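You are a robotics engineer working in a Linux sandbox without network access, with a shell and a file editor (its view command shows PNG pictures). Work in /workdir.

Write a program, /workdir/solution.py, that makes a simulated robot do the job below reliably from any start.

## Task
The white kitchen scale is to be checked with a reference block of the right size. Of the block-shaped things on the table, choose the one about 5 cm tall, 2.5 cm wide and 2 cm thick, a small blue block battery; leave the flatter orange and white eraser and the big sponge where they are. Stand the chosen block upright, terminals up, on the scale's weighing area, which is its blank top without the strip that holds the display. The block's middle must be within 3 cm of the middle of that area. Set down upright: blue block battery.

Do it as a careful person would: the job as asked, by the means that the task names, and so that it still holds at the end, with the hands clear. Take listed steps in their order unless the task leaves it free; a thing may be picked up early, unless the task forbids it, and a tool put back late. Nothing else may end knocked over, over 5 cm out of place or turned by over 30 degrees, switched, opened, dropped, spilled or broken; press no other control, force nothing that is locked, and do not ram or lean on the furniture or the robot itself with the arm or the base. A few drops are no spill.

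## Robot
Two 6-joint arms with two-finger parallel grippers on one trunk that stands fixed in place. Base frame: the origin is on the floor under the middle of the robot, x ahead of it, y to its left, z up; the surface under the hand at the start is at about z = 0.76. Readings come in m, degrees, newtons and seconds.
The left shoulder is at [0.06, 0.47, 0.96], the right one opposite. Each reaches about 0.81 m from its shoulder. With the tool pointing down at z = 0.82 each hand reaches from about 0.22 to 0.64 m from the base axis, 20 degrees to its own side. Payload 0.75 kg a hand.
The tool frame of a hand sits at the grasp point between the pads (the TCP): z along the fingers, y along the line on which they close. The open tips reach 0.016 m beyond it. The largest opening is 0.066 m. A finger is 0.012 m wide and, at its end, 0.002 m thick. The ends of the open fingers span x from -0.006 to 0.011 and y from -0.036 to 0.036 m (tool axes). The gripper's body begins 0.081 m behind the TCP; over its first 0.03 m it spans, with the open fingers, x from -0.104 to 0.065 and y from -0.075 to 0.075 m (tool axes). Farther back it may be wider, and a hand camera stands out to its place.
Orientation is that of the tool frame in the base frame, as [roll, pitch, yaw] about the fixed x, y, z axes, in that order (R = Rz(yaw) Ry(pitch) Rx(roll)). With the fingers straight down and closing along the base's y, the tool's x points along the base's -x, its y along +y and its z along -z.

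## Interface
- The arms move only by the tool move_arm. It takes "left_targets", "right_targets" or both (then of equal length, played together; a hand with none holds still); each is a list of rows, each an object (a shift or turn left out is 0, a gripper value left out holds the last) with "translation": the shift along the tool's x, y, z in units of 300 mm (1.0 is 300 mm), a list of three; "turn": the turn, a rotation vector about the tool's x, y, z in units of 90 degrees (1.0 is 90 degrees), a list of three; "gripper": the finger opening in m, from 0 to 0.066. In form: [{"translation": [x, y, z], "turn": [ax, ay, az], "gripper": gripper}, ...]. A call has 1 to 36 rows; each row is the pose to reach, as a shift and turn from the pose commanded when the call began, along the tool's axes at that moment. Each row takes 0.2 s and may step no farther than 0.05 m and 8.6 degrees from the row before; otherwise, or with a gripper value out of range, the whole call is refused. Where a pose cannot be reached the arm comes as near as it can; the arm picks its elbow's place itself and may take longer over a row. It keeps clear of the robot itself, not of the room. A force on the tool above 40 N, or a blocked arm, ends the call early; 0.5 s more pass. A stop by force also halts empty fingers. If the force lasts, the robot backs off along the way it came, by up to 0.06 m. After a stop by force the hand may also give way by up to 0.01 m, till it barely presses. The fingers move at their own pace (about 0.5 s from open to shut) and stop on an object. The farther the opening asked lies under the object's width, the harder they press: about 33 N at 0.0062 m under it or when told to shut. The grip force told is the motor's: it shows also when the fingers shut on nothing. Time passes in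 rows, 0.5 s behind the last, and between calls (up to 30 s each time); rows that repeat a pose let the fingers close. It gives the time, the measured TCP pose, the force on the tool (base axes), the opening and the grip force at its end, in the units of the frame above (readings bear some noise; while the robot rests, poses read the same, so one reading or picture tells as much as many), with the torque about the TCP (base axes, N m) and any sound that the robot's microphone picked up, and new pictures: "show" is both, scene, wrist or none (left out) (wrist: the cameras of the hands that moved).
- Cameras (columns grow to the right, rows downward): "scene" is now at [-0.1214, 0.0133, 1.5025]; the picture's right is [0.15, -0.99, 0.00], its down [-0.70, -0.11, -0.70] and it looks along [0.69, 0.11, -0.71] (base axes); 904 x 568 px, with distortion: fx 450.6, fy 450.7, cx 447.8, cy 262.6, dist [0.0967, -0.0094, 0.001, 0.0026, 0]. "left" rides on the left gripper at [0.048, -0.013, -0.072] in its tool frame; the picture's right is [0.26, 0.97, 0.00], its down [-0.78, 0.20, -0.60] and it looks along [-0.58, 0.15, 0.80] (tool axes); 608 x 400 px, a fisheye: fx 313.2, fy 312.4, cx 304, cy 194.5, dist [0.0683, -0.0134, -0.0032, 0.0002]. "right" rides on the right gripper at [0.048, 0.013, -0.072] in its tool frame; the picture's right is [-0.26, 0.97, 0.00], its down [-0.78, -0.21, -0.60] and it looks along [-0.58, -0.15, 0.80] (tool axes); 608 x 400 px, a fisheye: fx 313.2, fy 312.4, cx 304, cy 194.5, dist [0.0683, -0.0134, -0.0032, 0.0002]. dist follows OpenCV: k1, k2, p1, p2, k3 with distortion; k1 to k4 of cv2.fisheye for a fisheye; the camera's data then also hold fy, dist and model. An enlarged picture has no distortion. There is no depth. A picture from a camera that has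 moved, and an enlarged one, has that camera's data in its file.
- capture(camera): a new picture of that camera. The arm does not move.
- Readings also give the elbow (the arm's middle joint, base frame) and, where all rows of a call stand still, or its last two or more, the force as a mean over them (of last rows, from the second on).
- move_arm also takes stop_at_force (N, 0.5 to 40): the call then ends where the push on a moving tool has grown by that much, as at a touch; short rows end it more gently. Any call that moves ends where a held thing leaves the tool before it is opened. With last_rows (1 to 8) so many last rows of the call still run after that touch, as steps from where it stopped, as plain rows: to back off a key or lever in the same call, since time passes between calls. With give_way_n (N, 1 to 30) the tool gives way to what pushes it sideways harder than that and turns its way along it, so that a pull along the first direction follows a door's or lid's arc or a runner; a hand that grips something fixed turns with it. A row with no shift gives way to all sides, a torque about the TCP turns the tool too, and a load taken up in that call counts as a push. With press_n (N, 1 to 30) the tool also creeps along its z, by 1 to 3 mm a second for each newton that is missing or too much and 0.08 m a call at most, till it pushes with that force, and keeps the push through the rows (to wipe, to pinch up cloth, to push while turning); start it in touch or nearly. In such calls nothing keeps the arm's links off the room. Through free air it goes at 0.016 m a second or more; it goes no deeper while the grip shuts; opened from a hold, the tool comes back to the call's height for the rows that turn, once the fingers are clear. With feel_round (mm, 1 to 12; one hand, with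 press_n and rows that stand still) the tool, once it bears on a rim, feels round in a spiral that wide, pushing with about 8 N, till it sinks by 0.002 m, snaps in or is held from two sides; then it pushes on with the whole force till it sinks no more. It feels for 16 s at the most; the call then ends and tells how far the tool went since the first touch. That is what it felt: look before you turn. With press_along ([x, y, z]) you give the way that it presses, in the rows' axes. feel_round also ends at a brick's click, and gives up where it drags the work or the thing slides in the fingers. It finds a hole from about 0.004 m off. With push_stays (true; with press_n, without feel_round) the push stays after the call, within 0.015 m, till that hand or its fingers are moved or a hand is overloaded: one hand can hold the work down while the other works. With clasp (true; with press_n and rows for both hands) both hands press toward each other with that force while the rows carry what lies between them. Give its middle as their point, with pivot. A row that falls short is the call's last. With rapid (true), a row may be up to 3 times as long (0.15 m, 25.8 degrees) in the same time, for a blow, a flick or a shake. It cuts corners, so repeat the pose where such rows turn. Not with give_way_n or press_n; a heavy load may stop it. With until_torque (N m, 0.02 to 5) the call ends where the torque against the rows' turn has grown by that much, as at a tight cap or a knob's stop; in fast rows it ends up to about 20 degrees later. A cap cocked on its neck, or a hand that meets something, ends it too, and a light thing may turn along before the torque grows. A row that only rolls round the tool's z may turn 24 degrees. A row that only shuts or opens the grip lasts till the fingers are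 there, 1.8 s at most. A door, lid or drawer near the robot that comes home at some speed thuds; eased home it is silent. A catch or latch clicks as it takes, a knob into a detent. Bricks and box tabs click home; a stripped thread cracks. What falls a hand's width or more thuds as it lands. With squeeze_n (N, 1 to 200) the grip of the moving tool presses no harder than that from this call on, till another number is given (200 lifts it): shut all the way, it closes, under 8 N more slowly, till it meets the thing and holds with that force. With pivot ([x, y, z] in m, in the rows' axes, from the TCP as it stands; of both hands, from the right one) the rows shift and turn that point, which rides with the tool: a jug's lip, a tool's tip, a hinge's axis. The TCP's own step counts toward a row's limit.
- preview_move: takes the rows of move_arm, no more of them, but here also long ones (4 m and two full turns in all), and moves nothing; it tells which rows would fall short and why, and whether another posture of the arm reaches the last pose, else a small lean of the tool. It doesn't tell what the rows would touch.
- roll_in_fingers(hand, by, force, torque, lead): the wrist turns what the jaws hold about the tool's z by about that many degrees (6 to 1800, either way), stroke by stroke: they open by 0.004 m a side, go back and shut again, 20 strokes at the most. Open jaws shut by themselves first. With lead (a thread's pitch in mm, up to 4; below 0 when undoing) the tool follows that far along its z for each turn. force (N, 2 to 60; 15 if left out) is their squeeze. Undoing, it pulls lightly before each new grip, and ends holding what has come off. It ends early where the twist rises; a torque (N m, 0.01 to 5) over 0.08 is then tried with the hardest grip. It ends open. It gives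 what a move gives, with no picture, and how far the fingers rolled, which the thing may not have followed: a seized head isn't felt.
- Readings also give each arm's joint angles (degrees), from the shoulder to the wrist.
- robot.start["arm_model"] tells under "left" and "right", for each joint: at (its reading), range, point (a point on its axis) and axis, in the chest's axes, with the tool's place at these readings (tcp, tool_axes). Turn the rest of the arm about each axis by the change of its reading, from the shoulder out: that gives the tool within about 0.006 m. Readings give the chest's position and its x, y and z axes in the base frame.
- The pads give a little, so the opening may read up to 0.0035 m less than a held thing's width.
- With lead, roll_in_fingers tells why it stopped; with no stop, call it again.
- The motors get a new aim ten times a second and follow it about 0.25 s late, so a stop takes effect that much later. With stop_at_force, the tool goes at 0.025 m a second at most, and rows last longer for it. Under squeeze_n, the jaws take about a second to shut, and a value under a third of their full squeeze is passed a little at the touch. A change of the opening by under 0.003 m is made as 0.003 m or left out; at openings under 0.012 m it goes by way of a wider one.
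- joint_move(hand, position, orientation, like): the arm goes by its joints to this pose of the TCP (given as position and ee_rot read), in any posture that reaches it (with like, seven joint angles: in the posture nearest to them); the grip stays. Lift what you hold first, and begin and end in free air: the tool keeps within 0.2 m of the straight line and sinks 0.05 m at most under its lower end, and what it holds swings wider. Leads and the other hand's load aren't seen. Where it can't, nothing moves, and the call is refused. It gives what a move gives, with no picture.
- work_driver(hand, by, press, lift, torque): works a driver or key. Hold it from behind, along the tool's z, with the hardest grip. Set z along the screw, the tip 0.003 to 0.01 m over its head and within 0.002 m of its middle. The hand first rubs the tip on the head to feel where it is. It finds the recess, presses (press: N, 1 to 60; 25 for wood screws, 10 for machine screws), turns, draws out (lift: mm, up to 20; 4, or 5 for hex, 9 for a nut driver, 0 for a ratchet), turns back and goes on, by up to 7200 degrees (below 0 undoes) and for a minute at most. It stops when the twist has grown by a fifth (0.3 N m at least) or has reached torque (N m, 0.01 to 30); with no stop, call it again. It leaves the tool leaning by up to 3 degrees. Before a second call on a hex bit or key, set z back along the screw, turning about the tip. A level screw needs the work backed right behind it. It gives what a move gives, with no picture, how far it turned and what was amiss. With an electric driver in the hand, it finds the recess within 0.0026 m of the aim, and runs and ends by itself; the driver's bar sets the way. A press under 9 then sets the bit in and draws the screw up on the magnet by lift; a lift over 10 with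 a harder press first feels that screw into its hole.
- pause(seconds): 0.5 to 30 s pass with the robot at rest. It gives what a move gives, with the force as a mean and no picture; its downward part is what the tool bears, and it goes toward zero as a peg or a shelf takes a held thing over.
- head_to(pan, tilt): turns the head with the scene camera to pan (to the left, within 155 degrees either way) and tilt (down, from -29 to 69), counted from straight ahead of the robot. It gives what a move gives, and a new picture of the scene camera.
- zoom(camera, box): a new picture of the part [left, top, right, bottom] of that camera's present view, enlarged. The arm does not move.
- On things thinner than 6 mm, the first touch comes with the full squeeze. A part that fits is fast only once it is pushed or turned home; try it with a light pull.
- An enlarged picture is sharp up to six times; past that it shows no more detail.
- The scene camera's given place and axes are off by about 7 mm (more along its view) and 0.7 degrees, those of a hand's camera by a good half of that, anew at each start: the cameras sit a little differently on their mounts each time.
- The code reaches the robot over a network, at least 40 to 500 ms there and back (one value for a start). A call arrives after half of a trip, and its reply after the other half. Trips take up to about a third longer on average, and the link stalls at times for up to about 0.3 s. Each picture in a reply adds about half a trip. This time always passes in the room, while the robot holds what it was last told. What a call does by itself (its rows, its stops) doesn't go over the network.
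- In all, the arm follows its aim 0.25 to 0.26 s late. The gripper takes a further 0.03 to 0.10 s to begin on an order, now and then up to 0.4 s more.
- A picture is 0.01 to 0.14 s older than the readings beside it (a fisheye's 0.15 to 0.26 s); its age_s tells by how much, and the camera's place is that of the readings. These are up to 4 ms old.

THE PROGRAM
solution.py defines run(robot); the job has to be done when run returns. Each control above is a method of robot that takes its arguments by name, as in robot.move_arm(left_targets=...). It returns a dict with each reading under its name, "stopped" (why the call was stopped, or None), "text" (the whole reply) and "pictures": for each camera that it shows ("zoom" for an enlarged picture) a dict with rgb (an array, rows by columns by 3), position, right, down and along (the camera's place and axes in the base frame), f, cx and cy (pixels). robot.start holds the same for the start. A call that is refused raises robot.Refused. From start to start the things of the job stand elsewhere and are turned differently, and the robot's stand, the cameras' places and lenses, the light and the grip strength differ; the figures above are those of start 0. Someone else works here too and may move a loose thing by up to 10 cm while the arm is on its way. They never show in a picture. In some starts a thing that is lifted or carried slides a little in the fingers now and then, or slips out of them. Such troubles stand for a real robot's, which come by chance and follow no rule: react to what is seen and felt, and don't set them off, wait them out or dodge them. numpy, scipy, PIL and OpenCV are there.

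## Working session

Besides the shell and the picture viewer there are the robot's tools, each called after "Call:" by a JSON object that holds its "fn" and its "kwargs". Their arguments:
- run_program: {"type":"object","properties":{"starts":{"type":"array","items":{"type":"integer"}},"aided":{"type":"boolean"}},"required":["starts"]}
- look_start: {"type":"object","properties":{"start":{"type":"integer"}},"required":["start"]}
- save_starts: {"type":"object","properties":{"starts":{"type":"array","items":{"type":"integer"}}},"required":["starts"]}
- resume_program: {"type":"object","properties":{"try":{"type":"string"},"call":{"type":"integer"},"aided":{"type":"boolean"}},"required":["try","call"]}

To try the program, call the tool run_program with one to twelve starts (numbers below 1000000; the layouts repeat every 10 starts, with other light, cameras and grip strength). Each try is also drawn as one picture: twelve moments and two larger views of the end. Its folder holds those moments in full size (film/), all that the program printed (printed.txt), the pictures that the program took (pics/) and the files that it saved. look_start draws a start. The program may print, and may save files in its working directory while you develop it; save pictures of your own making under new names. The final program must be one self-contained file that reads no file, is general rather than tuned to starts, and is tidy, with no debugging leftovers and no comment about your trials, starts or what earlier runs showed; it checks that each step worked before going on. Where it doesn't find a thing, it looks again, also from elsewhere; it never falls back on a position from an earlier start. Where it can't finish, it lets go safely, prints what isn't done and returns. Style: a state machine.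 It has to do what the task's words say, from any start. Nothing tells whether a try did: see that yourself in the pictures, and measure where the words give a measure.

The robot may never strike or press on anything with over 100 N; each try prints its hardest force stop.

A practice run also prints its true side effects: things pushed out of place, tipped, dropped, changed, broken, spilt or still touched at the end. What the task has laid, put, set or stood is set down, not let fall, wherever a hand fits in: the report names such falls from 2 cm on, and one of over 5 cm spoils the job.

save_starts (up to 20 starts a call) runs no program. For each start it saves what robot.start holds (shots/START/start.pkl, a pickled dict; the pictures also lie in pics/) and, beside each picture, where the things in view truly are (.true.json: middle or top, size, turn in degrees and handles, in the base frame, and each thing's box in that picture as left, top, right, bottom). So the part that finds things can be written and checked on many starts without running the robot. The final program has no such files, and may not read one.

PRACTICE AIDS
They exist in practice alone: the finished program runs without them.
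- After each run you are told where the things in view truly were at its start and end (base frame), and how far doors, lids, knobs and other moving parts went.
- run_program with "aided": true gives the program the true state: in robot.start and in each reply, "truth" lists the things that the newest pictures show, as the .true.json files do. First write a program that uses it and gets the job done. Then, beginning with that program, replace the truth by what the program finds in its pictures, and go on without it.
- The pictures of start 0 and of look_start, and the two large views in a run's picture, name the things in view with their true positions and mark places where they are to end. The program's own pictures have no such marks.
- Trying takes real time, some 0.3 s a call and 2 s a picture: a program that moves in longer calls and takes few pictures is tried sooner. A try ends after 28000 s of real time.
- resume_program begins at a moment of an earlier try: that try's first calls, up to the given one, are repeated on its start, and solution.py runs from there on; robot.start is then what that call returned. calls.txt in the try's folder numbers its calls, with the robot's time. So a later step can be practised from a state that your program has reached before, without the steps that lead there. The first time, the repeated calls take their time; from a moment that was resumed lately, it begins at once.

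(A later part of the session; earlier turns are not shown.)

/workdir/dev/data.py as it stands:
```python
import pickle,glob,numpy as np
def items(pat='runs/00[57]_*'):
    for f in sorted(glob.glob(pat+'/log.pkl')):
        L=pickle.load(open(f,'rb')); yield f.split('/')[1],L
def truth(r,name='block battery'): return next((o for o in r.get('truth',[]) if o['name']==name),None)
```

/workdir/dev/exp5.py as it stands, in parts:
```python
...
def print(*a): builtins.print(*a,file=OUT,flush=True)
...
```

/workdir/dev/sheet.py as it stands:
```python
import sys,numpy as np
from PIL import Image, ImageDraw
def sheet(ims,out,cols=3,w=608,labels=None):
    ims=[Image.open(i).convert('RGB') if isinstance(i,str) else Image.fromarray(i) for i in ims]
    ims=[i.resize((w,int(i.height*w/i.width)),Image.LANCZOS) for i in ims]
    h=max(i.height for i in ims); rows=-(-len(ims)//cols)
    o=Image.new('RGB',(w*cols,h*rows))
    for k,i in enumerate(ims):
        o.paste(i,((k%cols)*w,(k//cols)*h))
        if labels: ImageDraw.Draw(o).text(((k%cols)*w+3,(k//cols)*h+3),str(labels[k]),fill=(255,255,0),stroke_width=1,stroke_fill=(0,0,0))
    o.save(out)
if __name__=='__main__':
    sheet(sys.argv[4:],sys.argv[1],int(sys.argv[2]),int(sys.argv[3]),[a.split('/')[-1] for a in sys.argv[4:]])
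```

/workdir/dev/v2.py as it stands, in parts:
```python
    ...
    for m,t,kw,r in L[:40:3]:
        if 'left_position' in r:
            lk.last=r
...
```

View /workdir/dev/a.png

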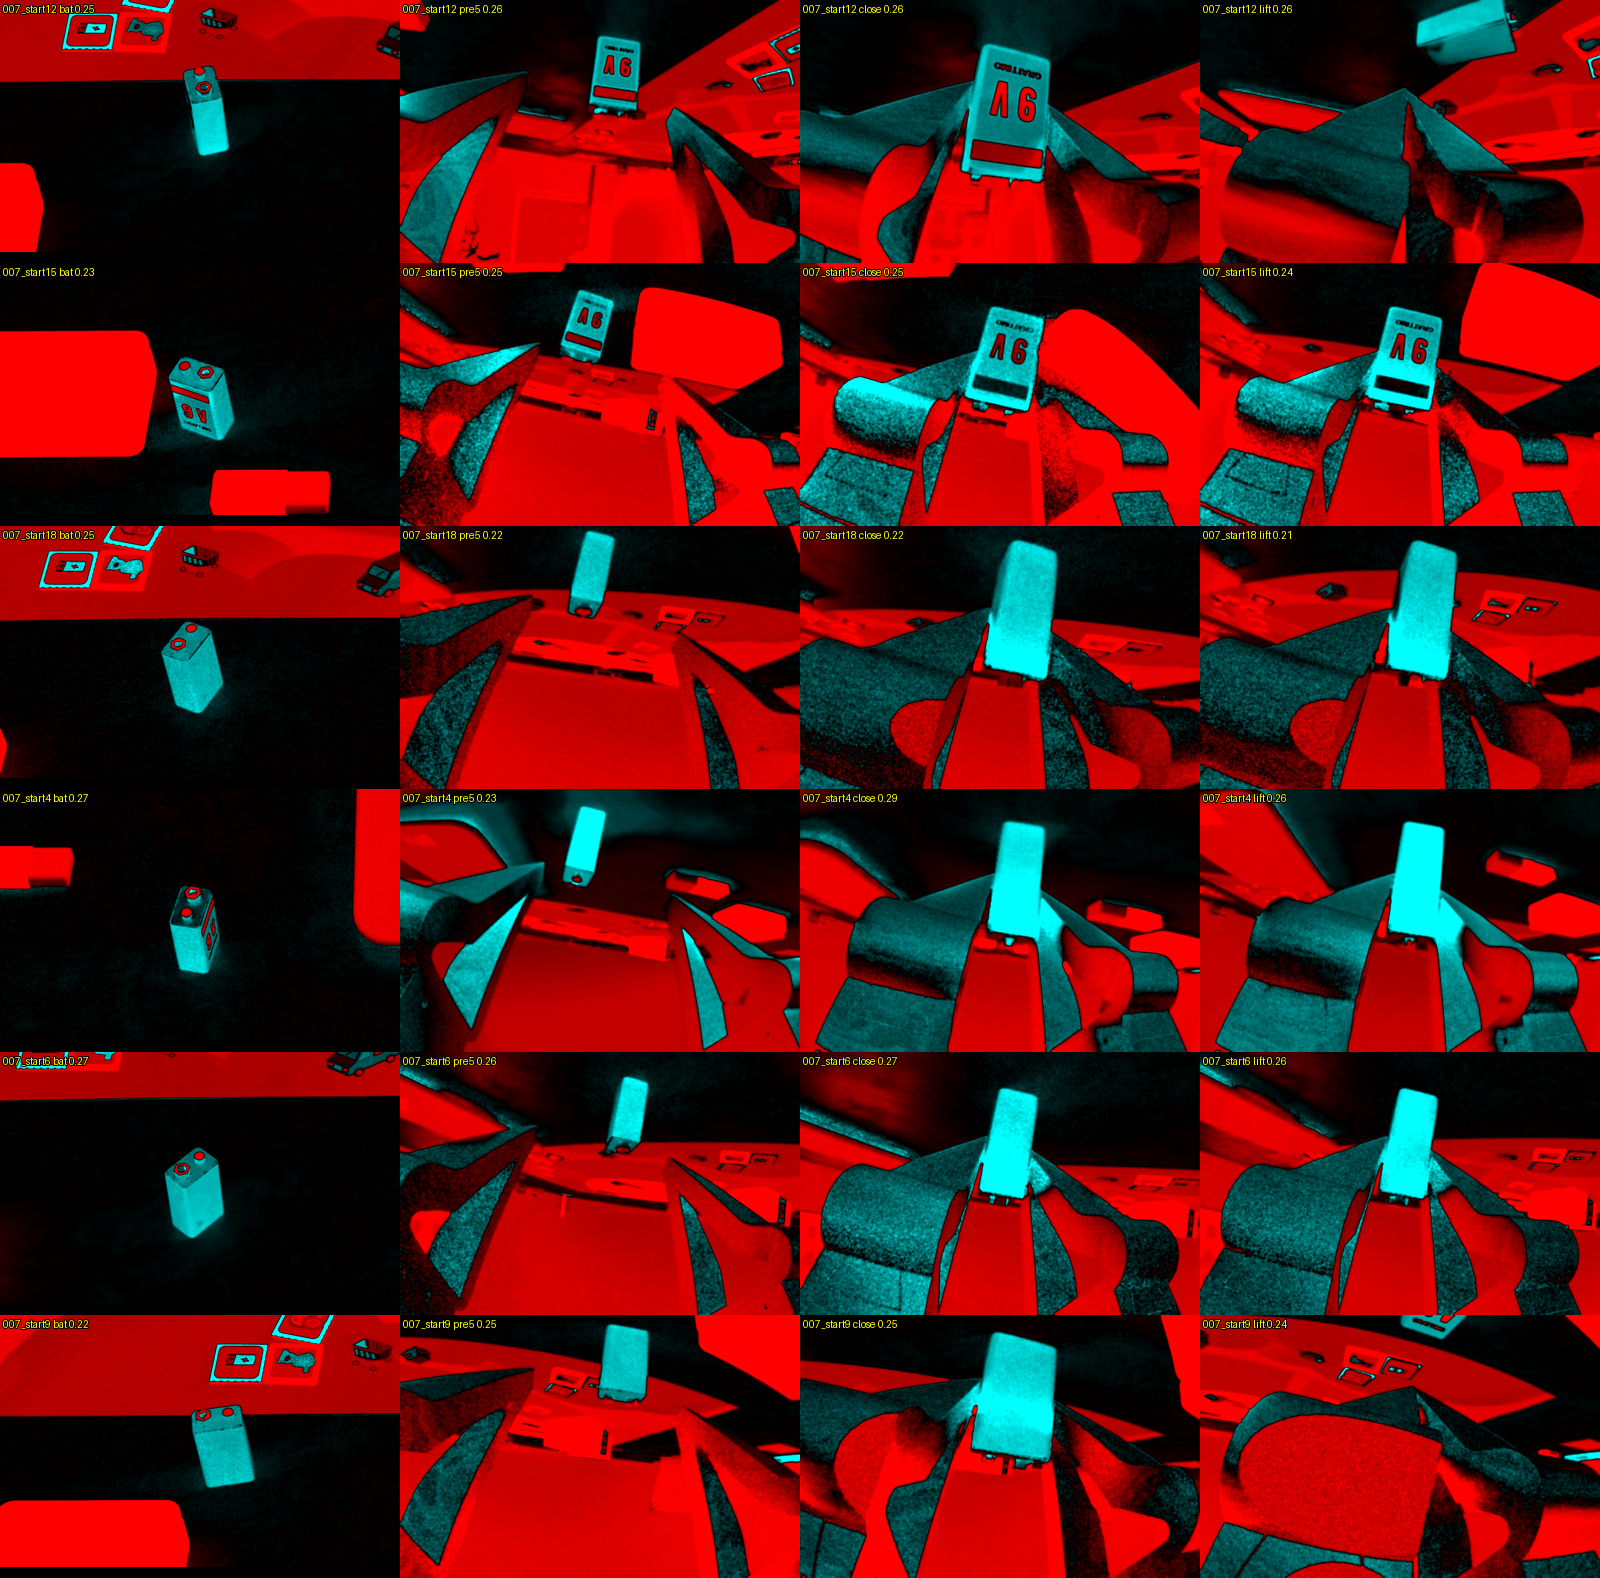

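```bash
mkdir -p /workdir/dev/src && cd /workdir && cat > dev/src/a_base.py <<'E'
"""Stands the blue block battery upright, terminals up, on the middle of the kitchen scale's weighing area."""
from dataclasses import dataclass, replace
from itertools import product

import cv2
import numpy as np
from numpy.linalg import norm
from scipy.optimize import least_squares
from scipy.spatial.transform import Rotation

UP = np.array([0.0, 0.0, 1.0])
TABLE_Z = 0.76
BATTERY_SIZE = np.array([0.0265, 0.0175, 0.0455])  # the body; its z points to the terminals
SCALE_SIZE = np.array([0.22, 0.17, 0.018])  # its x points away from the display
SCALE_PLATE = 0.005  # thickness of the white top plate
PAN_OFFSET = 0.018  # from the middle of the scale to the middle of the weighing area


# ---------------------------------------------------------------- geometry

def turn_about(axis, angle):
    """Rotation matrices about the x, y or z axis (0, 1, 2), for one angle or an array of them."""
    angle = np.asarray(angle, float)
    i, j = (axis + 1) % 3, (axis + 2) % 3
    matrix = np.zeros(angle.shape + (3, 3))
    matrix[..., axis, axis] = 1
    matrix[..., i, i] = matrix[..., j, j] = np.cos(angle)
    matrix[..., j, i] = np.sin(angle)
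    matrix[..., i, j] = -np.sin(angle)
    return matrix


def unit(vectors):
    return vectors / np.maximum(norm(vectors, axis=-1, keepdims=True), 1e-12)


def ramp(values, zero, one):
    return np.clip((values - zero) / (one - zero), 0, 1)


def as_matrix(rotation_vector):
    return Rotation.from_rotvec(rotation_vector).as_matrix()


def as_vector(matrix):
    return Rotation.from_matrix(matrix).as_rotvec()


@dataclass(frozen=True)
class Pose:
    """A position and an orientation, or arrays of them."""
    at: np.ndarray
    axes: np.ndarray

    def __matmul__(self, other):
        return Pose(self.at + (self.axes @ other.at[..., None])[..., 0], self.axes @ other.axes)

    def __getitem__(self, index):
        return Pose(self.at[index], self.axes[index])

    @staticmethod
    def stack(poses):
        return Pose(np.array([pose.at for pose in poses]), np.array([pose.axes for pose in poses]))

    def inverse(self):
        back = np.swapaxes(self.axes, -1, -2)
        return Pose(-(back @ self.at[..., None])[..., 0], back)

    def place(self, points):
        """Points given in this frame, in the outer one."""
        return self.at[..., None, :] + points @ np.swapaxes(self.axes, -1, -2)

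    def shifted(self, shift):
        return Pose(self.at + shift, self.axes)

    def backed(self, distance):
        """Moved back along its own z."""
        return self.shifted(-distance * self.axes[..., 2])

    def moved(self, step):
        """Moved by a step of six numbers: a shift and a rotation vector, both in the outer axes."""
        return Pose(self.at + step[..., :3], as_matrix(step[..., 3:]) @ self.axes)

    def step_to(self, other):
        return np.r_[other.at - self.at, as_vector(other.axes @ self.axes.T)]


def spread(shift, turn, axes=np.eye(3)):
    """How far a pose may be off, along (m) and about (degrees) the given axes, as a matrix on steps."""
    return np.kron(np.eye(2), axes) * np.r_[np.broadcast_to(shift, 3), np.radians(np.broadcast_to(turn, 3))]
E
cat > dev/src/b_vision.py <<'E'


# ---------------------------------------------------------------- vision

class View:
    """A picture with its camera, and maps of how battery-blue and how white each pixel is."""

    def __init__(self, picture, correction=None):
        self.picture = picture
        self.camera = Pose(np.array(picture["position"], float),
                           np.array([picture["right"], picture["down"], picture["along"]], float).T)
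        if correction is not None:
            self.camera = correction @ self.camera
        smooth = cv2.GaussianBlur(picture["rgb"].astype(np.float32), (0, 0), 0.9)
        red, green, blue = np.log(smooth + 16).transpose(2, 0, 1)
        self.light = green
        self.cool = blue - red
        tone = blue - green - 0.15 * (green - red)
        table = (self.cool > 0.4) & (self.cool < 1.2) & (smooth[..., 1] > 70)
        tone -= np.median(tone[table]) if table.mean() > 0.02 else 0.25
        self.tone = np.where(self.cool > 0.25, tone, np.minimum(tone, -0.1))
        self.blue = ramp(self.tone, -0.03, 0.17) * ramp(smooth[..., 2], 25, 50)
        self.white = ramp(np.abs(self.cool - 0.0), 0.5, 0.2) * ramp(smooth[..., 1], 50, 100)
        self.dark = ramp(smooth.max(axis=2), 70, 45)

    def project(self, points):
        picture = self.picture
        x, y, z = np.moveaxis((points - self.camera.at) @ self.camera.axes, -1, 0)
        x, y = x / np.maximum(z, 1e-4), y / np.maximum(z, 1e-4)
        k = picture.get("dist")
        if picture.get("model") == "fisheye":
            radius = np.maximum(np.hypot(x, y), 1e-9)
            angle = np.arctan(radius)
            gain = angle * np.polyval([*k[::-1], 1], angle ** 2) / radius
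            x, y = x * gain, y * gain
        elif k is not None:
            square = np.minimum(x * x + y * y, 3.0)
            gain = np.polyval([k[4], k[1], k[0], 1], square)
            x, y = (x * gain + 2 * k[2] * x * y + k[3] * (square + 2 * x * x),
                    y * gain + 2 * k[3] * x * y + k[2] * (square + 2 * y * y))
        return np.stack([picture["cx"] + picture["f"] * x, picture["cy"] + picture.get("fy", picture["f"]) * y], -1)

    def sample(self, image, points):
        """The map's values where the points are seen; NaN outside the picture."""
        pixels = self.project(points).astype(np.float32)
        values = cv2.remap(image, pixels.reshape(-1, pixels.shape[-2], 2), None, cv2.INTER_LINEAR,
                           borderMode=cv2.BORDER_CONSTANT, borderValue=np.nan)
        return values.reshape(pixels.shape[:-1])


@dataclass(frozen=True)
class Fit:
    pose: Pose
    seen: float  # share of the outline that lies in the picture
    matched: float  # share of that on which the picture has an edge
    information: np.ndarray


class Block:
    """A box with rounded edges whose outline is fitted to a map on which it stands out."""

    def __init__(self, size, rounding, corner, spacing):
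        self.rounding = rounding
        points, tangents, faces = [], [], []
        for axis, sign_a, sign_b in product(range(3), (-1, 1), (-1, 1)):
            along, a, b = np.roll(np.eye(3), -axis, axis=0) * [[1], [sign_a], [sign_b]]
            reach = size[axis] / 2 - corner
            for t in np.linspace(-reach, reach, int(max(0, 2 * reach / spacing + 1))):
                points.append(t * along + (a + b) * (size / 2 - rounding))
                tangents.append(along)
                faces.append((a, b))
        self.points, self.tangents, self.faces = np.array(points), np.array(tangents), np.array(faces)

    def outline(self, pose, view):
        """Points on the edges, their outward directions in the picture, and weights that are zero off the outline."""
        rays = unit(self.points - pose.inverse().place(view.camera.at[None]))
        facing = (self.faces * rays[..., None, :]).sum(-1) < 0
        across = np.cross(self.tangents, rays)
        weights = norm(across, axis=-1) * (facing[..., 0] != facing[..., 1])
        outward = unit(across) * np.sign((across * self.faces.sum(1)).sum(-1, keepdims=True))
        return pose.place(self.points + self.rounding * outward), outward @ np.swapaxes(pose.axes, -1, -2), weights

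    def contrast(self, poses, view, image, width):
        """For each pose, how much more the map shows just inside the outline than just outside it."""
        points, outward, weights = self.outline(poses, view)
        step = sum(view.sample(image, points - part * outward) - view.sample(image, points + part * outward)
                   for part in (width / 3, width))
        return (np.nan_to_num(step) * weights).sum(-1) / weights.sum(-1) / 2

    def edges(self, pose, view, image, reach):
        """Looks across the outline, as far as reach, for the place where the map falls."""
        points, outward, weights = self.outline(pose, view)
        on = weights > 0
        points, outward, weights = points[on], outward[on], weights[on]
        pixel = norm(pose.at - view.camera.at) / view.picture["f"]
        pace = max(0.7 * pixel, reach / 14)
        half = int(np.ceil(reach / pace)) + 3
        offsets = pace * np.arange(-half, half + 1)
        profile = view.sample(image, points[:, None] + offsets[:, None] * outward[:, None])
        seen = ~np.isnan(profile[:, half - 3:half + 4]).any(axis=1)
        fall = sum(share * (profile[:, 3 - k:2 * half - 2 - k] - profile[:, 3 + k:2 * half - 2 + k])
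                   for k, share in ((1, 0.4), (2, 0.35), (3, 0.25)))
        fall, offsets = np.maximum(np.nan_to_num(fall), 0), offsets[3:-3]
        best = np.argmax(fall * (1 - 0.4 * (offsets / offsets[-1]) ** 2), axis=1)
        peak = fall ** 4 * (np.abs(np.arange(len(offsets)) - best[:, None]) <= 2) + 1e-12
        strength = ramp(fall[np.arange(len(best)), best], 0.12, 0.35) * seen
        return points, outward, peak @ offsets / peak.sum(1), strength, weights, seen

    def refine(self, pose, prior, freedom, view, image, reach):
        """Draws the outline onto the edges, with the pose held near the prior one by the given spread."""
        noise = 0.0002 + 0.6 * norm(pose.at - view.camera.at) / view.picture["f"]
        stiffness = np.linalg.inv(freedom @ freedom.T)
        for share in (1, 1, 0.6, 0.4, 0.3, 0.3):
            points, outward, offsets, strength, weights, seen = self.edges(pose, view, image, max(reach * share, 4 * noise))
            slope = np.c_[outward, np.cross(points - pose.at, outward)]
            step = np.zeros(6)
            for tolerance in np.maximum(reach * share * np.array([0.6, 0.3, 0.15]), 1.5 * noise):
                agreement = 1 / (1 + ((offsets - slope @ step) / tolerance) ** 2) ** 2
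                weighted = slope.T * (strength * weights * agreement) / (2 * noise) ** 2
                information = weighted @ slope
                step = np.linalg.solve(information + stiffness, weighted @ offsets + stiffness @ pose.step_to(prior))
            pose = pose.moved(step)
        close = np.abs(offsets - slope @ step) < 2.5 * noise
        return Fit(pose, weights @ seen / weights.sum(), weights @ (strength * close) / max(weights @ seen, 1e-9), information)

    def search(self, prior, freedom, view, image, width):
        """The best fit near the prior pose: tries poses all over the spread, narrows down, then refines."""
        draws = np.random.default_rng(0).normal(size=(900, 6))
        kept = np.zeros((1, 6))
        for scatter, probe in ((1.1, 2 * width), (0.35, width), (0.15, width / 2)):
            tried = np.r_[kept, kept[np.arange(len(draws)) % len(kept)] + scatter * draws]
            score = self.contrast(prior.moved(tried @ freedom.T), view, image, probe) - 0.004 * (tried ** 2).sum(1)
            kept = tried[np.argsort(-score)[:12]]
        fits = [self.refine(prior.moved(freedom @ start), prior, freedom, view, image, 1.5 * width) for start in kept[:3]]
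        return max(fits, key=lambda fit: fit.matched * fit.seen)


BATTERY = Block(BATTERY_SIZE, rounding=0.0015, corner=0.0025, spacing=0.0025)
PLATE = Block(np.r_[SCALE_SIZE[:2], SCALE_PLATE], rounding=0.001, corner=0.022, spacing=0.008)
E
cat > dev/lib.py <<'E'
import sys,glob,pickle,time
sys.path.insert(0,'/workdir/dev')
from data import items,truth
from sheet import sheet
exec(''.join(open(f).read() for f in sorted(glob.glob('/workdir/dev/src/[a-y]_*.py'))))
np.set_printoptions(precision=1,suppress=True,linewidth=200)
def draw(view,block,poses,crop=None,size=360):
    im=view.picture['rgb'].copy(); S=3
    im=cv2.resize(im,None,fx=S,fy=S,interpolation=cv2.INTER_CUBIC); allp=[]
    for pose,col in zip(poses,[(255,255,0),(255,0,0),(0,255,0)]):
        P,n,w=block.outline(pose,view); px=(view.project(P[w>0])+.5)*S; allp.append(px)
        for u,v in px:
            if abs(u)<1e4 and abs(v)<1e4: cv2.circle(im,(int(u),int(v)),2,col,-1)
    if crop:
        px=allp[0]; c=(px.min(0)+px.max(0))/2; h=np.ptp(px,axis=0).max()*crop/2
        im=cv2.warpAffine(im,np.array([[1,0,h-c[0]],[0,1,h-c[1]]]),(int(2*h),int(2*h)))
    return im
def true_upright(b): return Pose(np.array([*b['centre'][:2],b['centre'][2]-0.024+BATTERY_SIZE[2]/2]),turn_about(2,np.radians(b['yaw'])))
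E
cat > dev/t1.py <<'E'
exec(open('/workdir/dev/lib.py').read())
ims=[];lab=[]
for name,L in items('runs/00[57]_start*'):
  seen=set()
  for m,t,kw,r in L:
    b=truth(r)
    if t in('bat',) and t not in seen and b['tilt']<3:
        seen.add(t)
        v=View(r['pictures']['zoom']); pr=true_upright(b); t0=time.time()
        f=BATTERY.search(pr,spread([.012,.012,.0003],[.2,.2,20]),v,v.blue,0.003)
        s=pr.step_to(f.pose); print(name,t,s[:3]*1e3,np.degrees(s[3:]),f'{f.seen:.2f} {f.matched:.2f} {time.time()-t0:.2f}s')
        ims.append(draw(v,BATTERY,[f.pose],1.4)); lab.append(name)
sheet(ims,'dev/a.png',5,330,lab)
E
python3 dev/t1.py
```

```text
005_start0 bat [-0.4  7.9 -0. ] [0.  0.  0.1] 1.00 0.88 0.40s
005_start5 bat [11.1  5.9 -0. ] [-0.  -0.  -1.9] 1.00 0.94 0.36s
005_start7 bat [8.  4.8 0. ] [-0.   0.   1.2] 1.00 0.93 0.39s
007_start11 bat [ 1.8 -7.8 -0. ] [ 0.  -0.   2.5] 1.00 0.95 0.32s
007_start12 bat [13.4 -2.6  0. ] [-0.1 -0.  -4.6] 1.00 0.77 0.30s
007_start13 bat [-13.7  -1.9  -0. ] [ 0.   0.  -7.9] 1.00 0.80 0.44s
007_start15 bat [-4.4 -0.8 -0. ] [-0.  -0.  -0.5] 1.00 0.78 0.45s
007_start16 bat [-5.3 -0.4 -0. ] [-0.   0.   0.7] 1.00 0.99 0.36s
007_start18 bat [-9.5  3.1 -0. ] [-0.  -0.  10.1] 1.00 0.80 0.34s
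007_start4 bat [-7.1  2.3 -0. ] [ 0.  -0.   3.8] 1.00 0.80 0.39s
007_start6 bat [-8.1  4.  -0. ] [-0.   0.   1.5] 1.00 1.00 0.35s
007_start8 bat [ 7.5 12.6 -0. ] [0.  0.  7.1] 1.00 0.92 0.44s
007_start9 bat [ -2.4 -12.1  -0. ] [-0.1 -0.   0.6] 1.00 0.91 0.51s
```

View /workdir/dev/a.png

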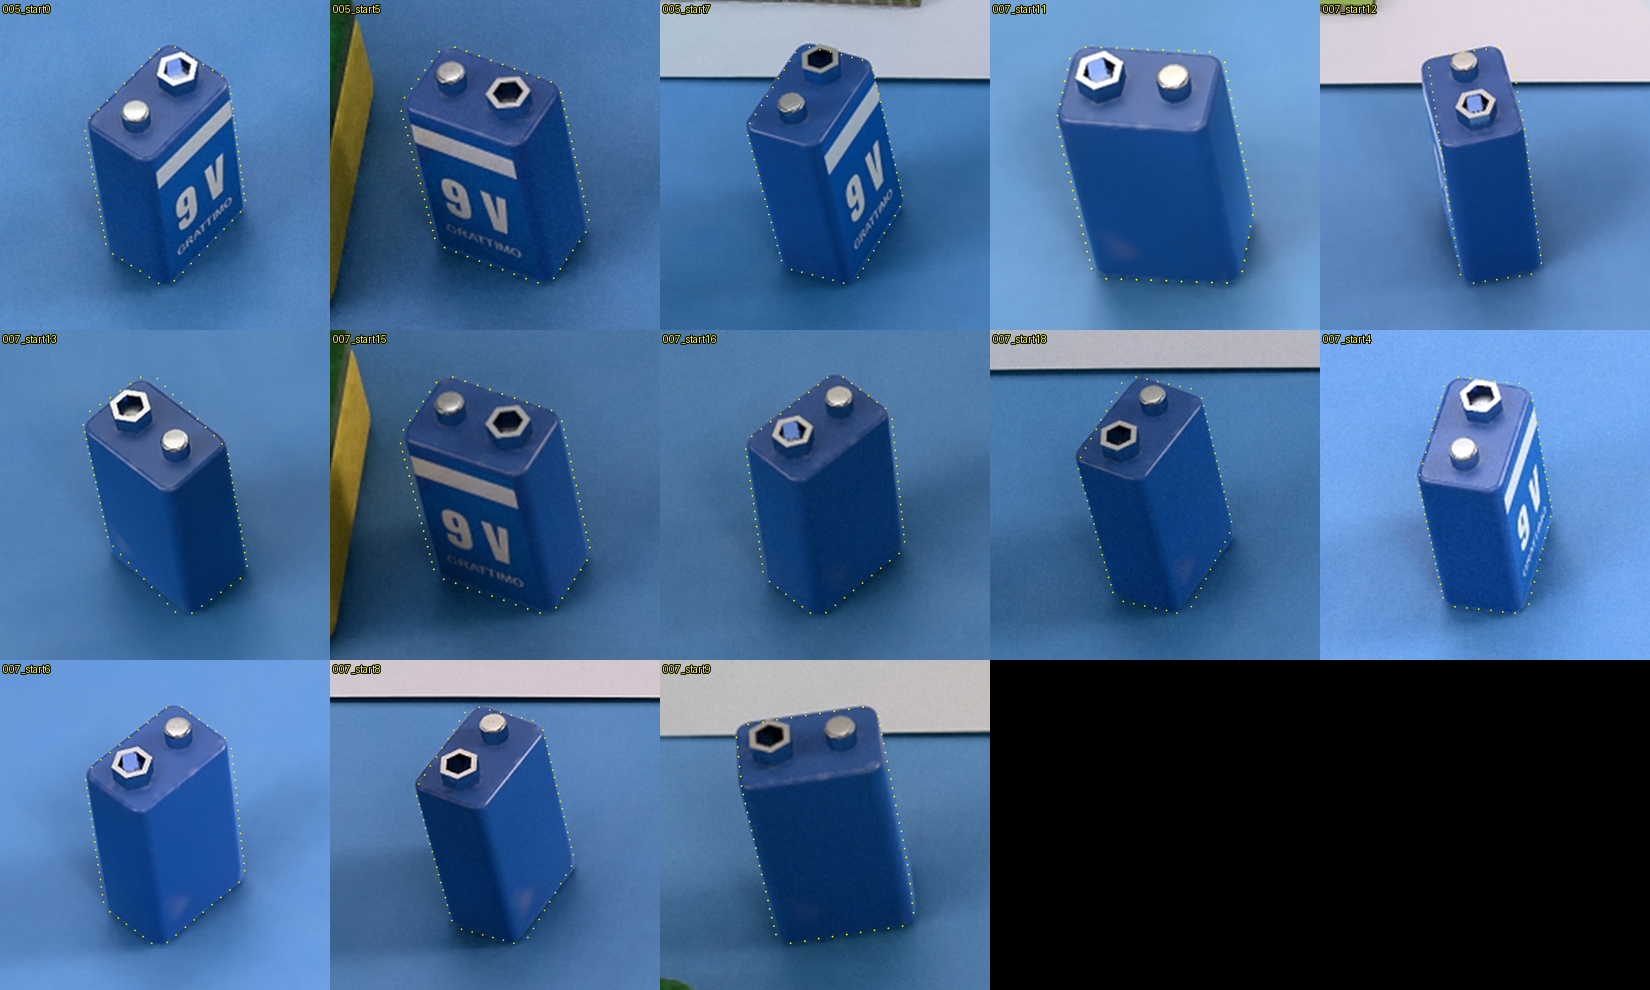

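```bash
cd /workdir && python3 - <<'E'
import re
f='dev/src/b_vision.py'; s=open(f).read()
s=s.replace('''        self.rounding = rounding
        points, tangents, faces = [], [], []''','''        points, tangents, faces = [], [], []''')
s=s.replace("(a + b) * (size / 2 - rounding))","(a + b) * (size / 2 - rounding[axis]))")
s=s.replace('''np.array(tangents), np.array(faces)
''','''np.array(tangents), np.array(faces)
        self.rounding = self.tangents @ np.array(rounding)[:, None]
''')
s=s.replace("rounding=0.0015,","rounding=(0.0005, 0.0005, 0.0025),").replace("rounding=0.001,","rounding=(0.001, 0.001, 0.0),")
open(f,'w').write(s)
E
cat > dev/t2.py <<'E'
exec(open('/workdir/dev/lib.py').read())
D=[]
for name,L in items('runs/00[57]_start*'):
  for m,t,kw,r in L:
    b=truth(r)
    if t in('bat',) and b['tilt']<3 and b['centre'][2]<0.79:
        v=View(r['pictures']['zoom']); pr=true_upright(b)
        f=BATTERY.search(pr,spread([.012,.012,.0003],[.2,.2,1]),v,v.blue,0.003); D.append((name,v,pr,f.pose)); break
def res(x):
    B=Block(x[:3]*1e-3,(x[3]*1e-3,x[3]*1e-3,x[4]*1e-3),0.0025,0.0025); out=[]
    for name,v,pr,p in D:
        f=B.refine(p,pr,spread([.012,.012,.0003],[.2,.2,.5]),v,v.blue,0.0015)
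        P,n,off,st,w,seen=B.edges(f.pose,v,v.blue,0.0012)
        out.append((st*w*np.minimum(np.abs(off*1e3),0.6)).sum()/(st*w).sum())
    return np.mean(out)
from scipy.optimize import minimize
x0=np.array([26.5,17.5,45.5,.5,2.5]); print(res(x0))
o=minimize(res,x0,method='Nelder-Mead',options=dict(maxfev=150,initial_simplex=np.r_[[x0],x0+np.eye(5)*-.4])); print(o.x.round(2).tolist(),o.fun)
B=Block(o.x[:3]*1e-3,(o.x[3]*1e-3,o.x[3]*1e-3,o.x[4]*1e-3),0.0025,0.0025)
for name,v,pr,p in D:
    f=B.search(pr,spread([.012,.012,.0003],[.2,.2,20]),v,v.blue,0.003); print(name,np.degrees(pr.step_to(f.pose)[5]).round(1),round(f.matched,2))
E
python3 dev/t2.py
```

```text
0.2885565815664241
[26.16, 17.24, 45.0, 1.07, 2.71] 0.15469120864402497
005_start0 -1.3 0.9
005_start5 -1.1 0.97
005_start7 -4.5 0.94
007_start11 0.0 0.94
007_start12 -3.8 0.77
007_start13 -1.6 0.93
007_start15 -0.0 0.96
007_start16 -0.2 0.99
007_start18 1.7 0.99
007_start4 0.3 0.84
007_start6 0.4 1.0
007_start8 0.0 0.95
007_start9 -0.1 0.92
```

```bash
cd /workdir && sed -i 's/0.0265, 0.0175, 0.0455/0.0262, 0.0173, 0.045/' dev/src/a_base.py && sed -i 's/rounding=(0.0005, 0.0005, 0.0025)/rounding=(0.001, 0.001, 0.0026)/' dev/src/b_vision.py && cat > dev/t3.py <<'E'
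exec(open('/workdir/dev/lib.py').read())
ims=[];lab=[];acc=[];sc=[]
for name,L in items('runs/00[57]_start*'):
  seen=set()
  for m,t,kw,r in L:
    b=truth(r)
    if t=='scale':
        v=View(r['pictures']['zoom']); s=truth(r,'kitchen scale'); pr=Pose(np.r_[s['centre'][:2],0.778-SCALE_PLATE/2],np.eye(3))
        f=PLATE.search(pr,spread([.012,.012,.0003],[.2,.2,5]),v,v.white,0.004); st=pr.step_to(f.pose)
        print(name,t,st[:3]*1e3,np.degrees(st[3:]),f'{f.seen:.2f} {f.matched:.2f}')
        P,n,off,stg,w,sn=PLATE.edges(f.pose,v,v.white,0.003)
        print('   offs',[round(1e3*np.median(off[n@d>0.5]),2) for d in ([1,0,0],[-1,0,0],[0,1,0],[0,-1,0])])
        g=np.stack(np.meshgrid(np.arange(.095,-.095,-.0005),np.arange(.12,-.12,-.0005))[::-1]+(np.full((480,380),SCALE_PLATE/2),),-1)
        sc.append(cv2.remap(v.picture['rgb'],v.project(f.pose.place(g.reshape(-1,3))).reshape(480,380,2).astype(np.float32),None,cv2.INTER_LINEAR))
    if t in('bat',) and t not in seen and b['tilt']<3 and name[4:] in('start5','start0'):
        seen.add(t)
        v=View(r['pictures']['zoom']); pr=true_upright(b)
        f=BATTERY.search(pr,spread([.012,.012,.0003],[.2,.2,1]),v,v.blue,0.003)
        X,Z=np.meshgrid(np.arange(-.019,.019,.0001),np.arange(.024,-.024,-.0001)); g=np.stack([X,0*X-BATTERY_SIZE[1]/2,Z],-1)
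        ims.append(cv2.remap(v.picture['rgb'],v.project(f.pose.place(g.reshape(-1,3))).reshape(*X.shape,2).astype(np.float32),None,cv2.INTER_LINEAR))
        g=np.stack([X,Z,0*X+.0225+.003],-1)
        ims.append(cv2.remap(v.picture['rgb'],v.project(f.pose.place(g.reshape(-1,3))).reshape(*X.shape,2).astype(np.float32),None,cv2.INTER_LINEAR))
sheet(ims[:4]+sc[:4],'dev/a.png',4,380)
E
python3 dev/t3.py
```

```text
Traceback (most recent call last):
  File "/workdir/dev/t3.py", line 8, in <module>
    v=View(r['pictures']['zoom']); s=truth(r,'kitchen scale'); pr=Pose(np.r_[s['centre'][:2],0.778-SCALE_PLATE/2],np.eye(3))
                                                                             ~^^^^^^^^^^
TypeError: 'NoneType' object is not subscriptable
```

View /workdir/dev/a.png

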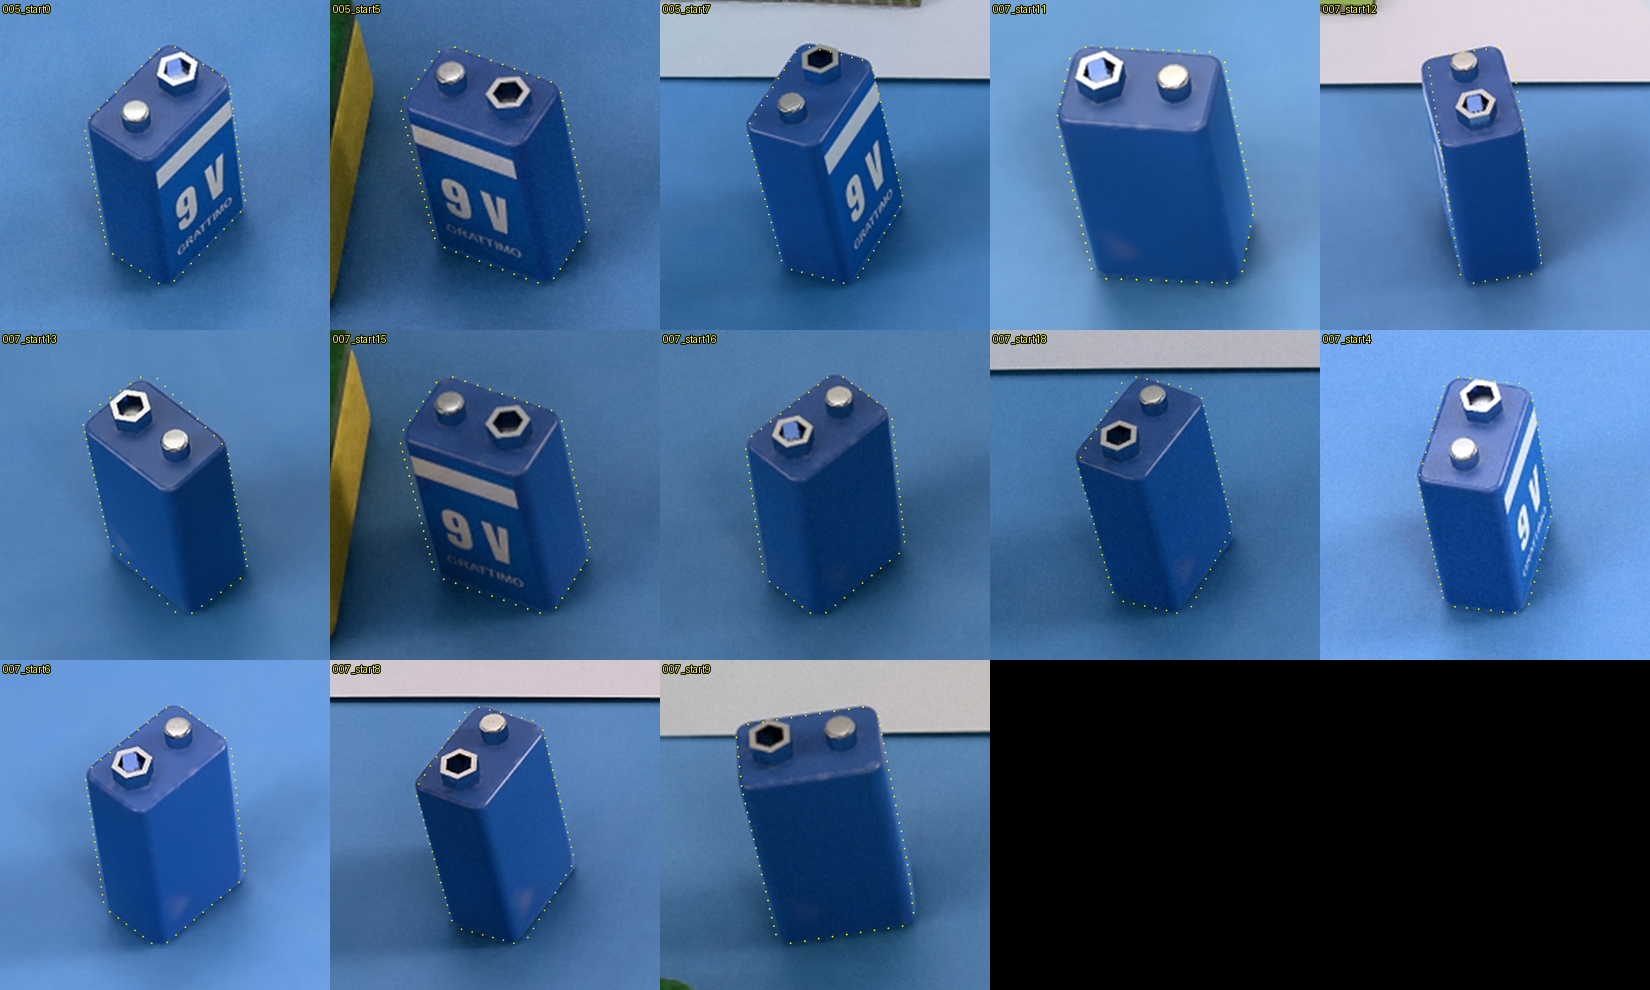

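```bash
cd /workdir && cat >> dev/lib.py <<'E'
def true_scale(L):
    s=next(truth(r,'kitchen scale pan') for m,t,kw,r in L if truth(r,'kitchen scale pan'))
    R=turn_about(2,np.radians(s['yaw']+90)); return Pose(np.r_[s['top'][:2],0.778-SCALE_PLATE/2]-R[:,0]*0.018,R)
E
sed -i "s/s=truth(r,'kitchen scale'); pr=Pose(np.r_\[s\['centre'\]\[:2\],0.778-SCALE_PLATE\/2\],np.eye(3))/pr=true_scale(L)/" dev/t3.py && python3 dev/t3.py
```

```text
007_start11 scale [ 1.7 -5.9 -0.1] [-0.   0.2 -0.5] 1.00 1.00
   offs [np.float64(-0.18), np.float64(-0.16), np.float64(-0.13), np.float64(-0.15)]
007_start12 scale [13.6 -2.3  0.1] [-0.1 -0.   0.2] 1.00 0.60
   offs [np.float64(2.23), np.float64(0.03), np.float64(0.15), np.float64(1.41)]
007_start13 scale [-17.6   2.2  -0. ] [-0.  0.  0.] 1.00 0.50
   offs [np.float64(-0.02), np.float64(0.0), np.float64(-2.39), np.float64(-0.01)]
007_start15 scale [-1.6  1.1 -0.2] [0.1 0.3 0.4] 1.00 1.00
   offs [np.float64(-0.42), np.float64(-0.31), np.float64(-0.28), np.float64(-0.29)]
007_start16 scale [-4.  -0.9  0.1] [-0.  -0.3  0. ] 1.00 0.73
   offs [np.float64(0.42), np.float64(0.28), np.float64(0.05), np.float64(1.84)]
007_start18 scale [-3.5  5.1 -0.1] [0.  0.1 0.7] 1.00 0.67
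   offs [np.float64(-1.93), np.float64(-0.04), np.float64(-0.18), np.float64(-1.17)]
007_start4 scale [-6.2  4.7 -0.2] [0.  0.3 0.4] 1.00 1.00
   offs [np.float64(-0.72), np.float64(-0.29), np.float64(-0.44), np.float64(-0.62)]
007_start6 scale [-3.6  2.4  0.1] [-0.  -0.3  1.1] 1.00 0.92
   offs [np.float64(0.32), np.float64(0.31), np.float64(0.63), np.float64(0.84)]
007_start8 scale [ 7.9 11.5  0.1] [ 0.  -0.2  0.4] 1.00 1.00
   offs [np.float64(0.2), np.float64(0.13), np.float64(0.26), np.float64(0.17)]
007_start9 scale [ -2.7 -17.7   0. ] [-0.  -0.  -0.4] 1.00 0.50
   offs [np.float64(2.85), np.float64(0.02), np.float64(3.1), np.float64(0.02)]
```

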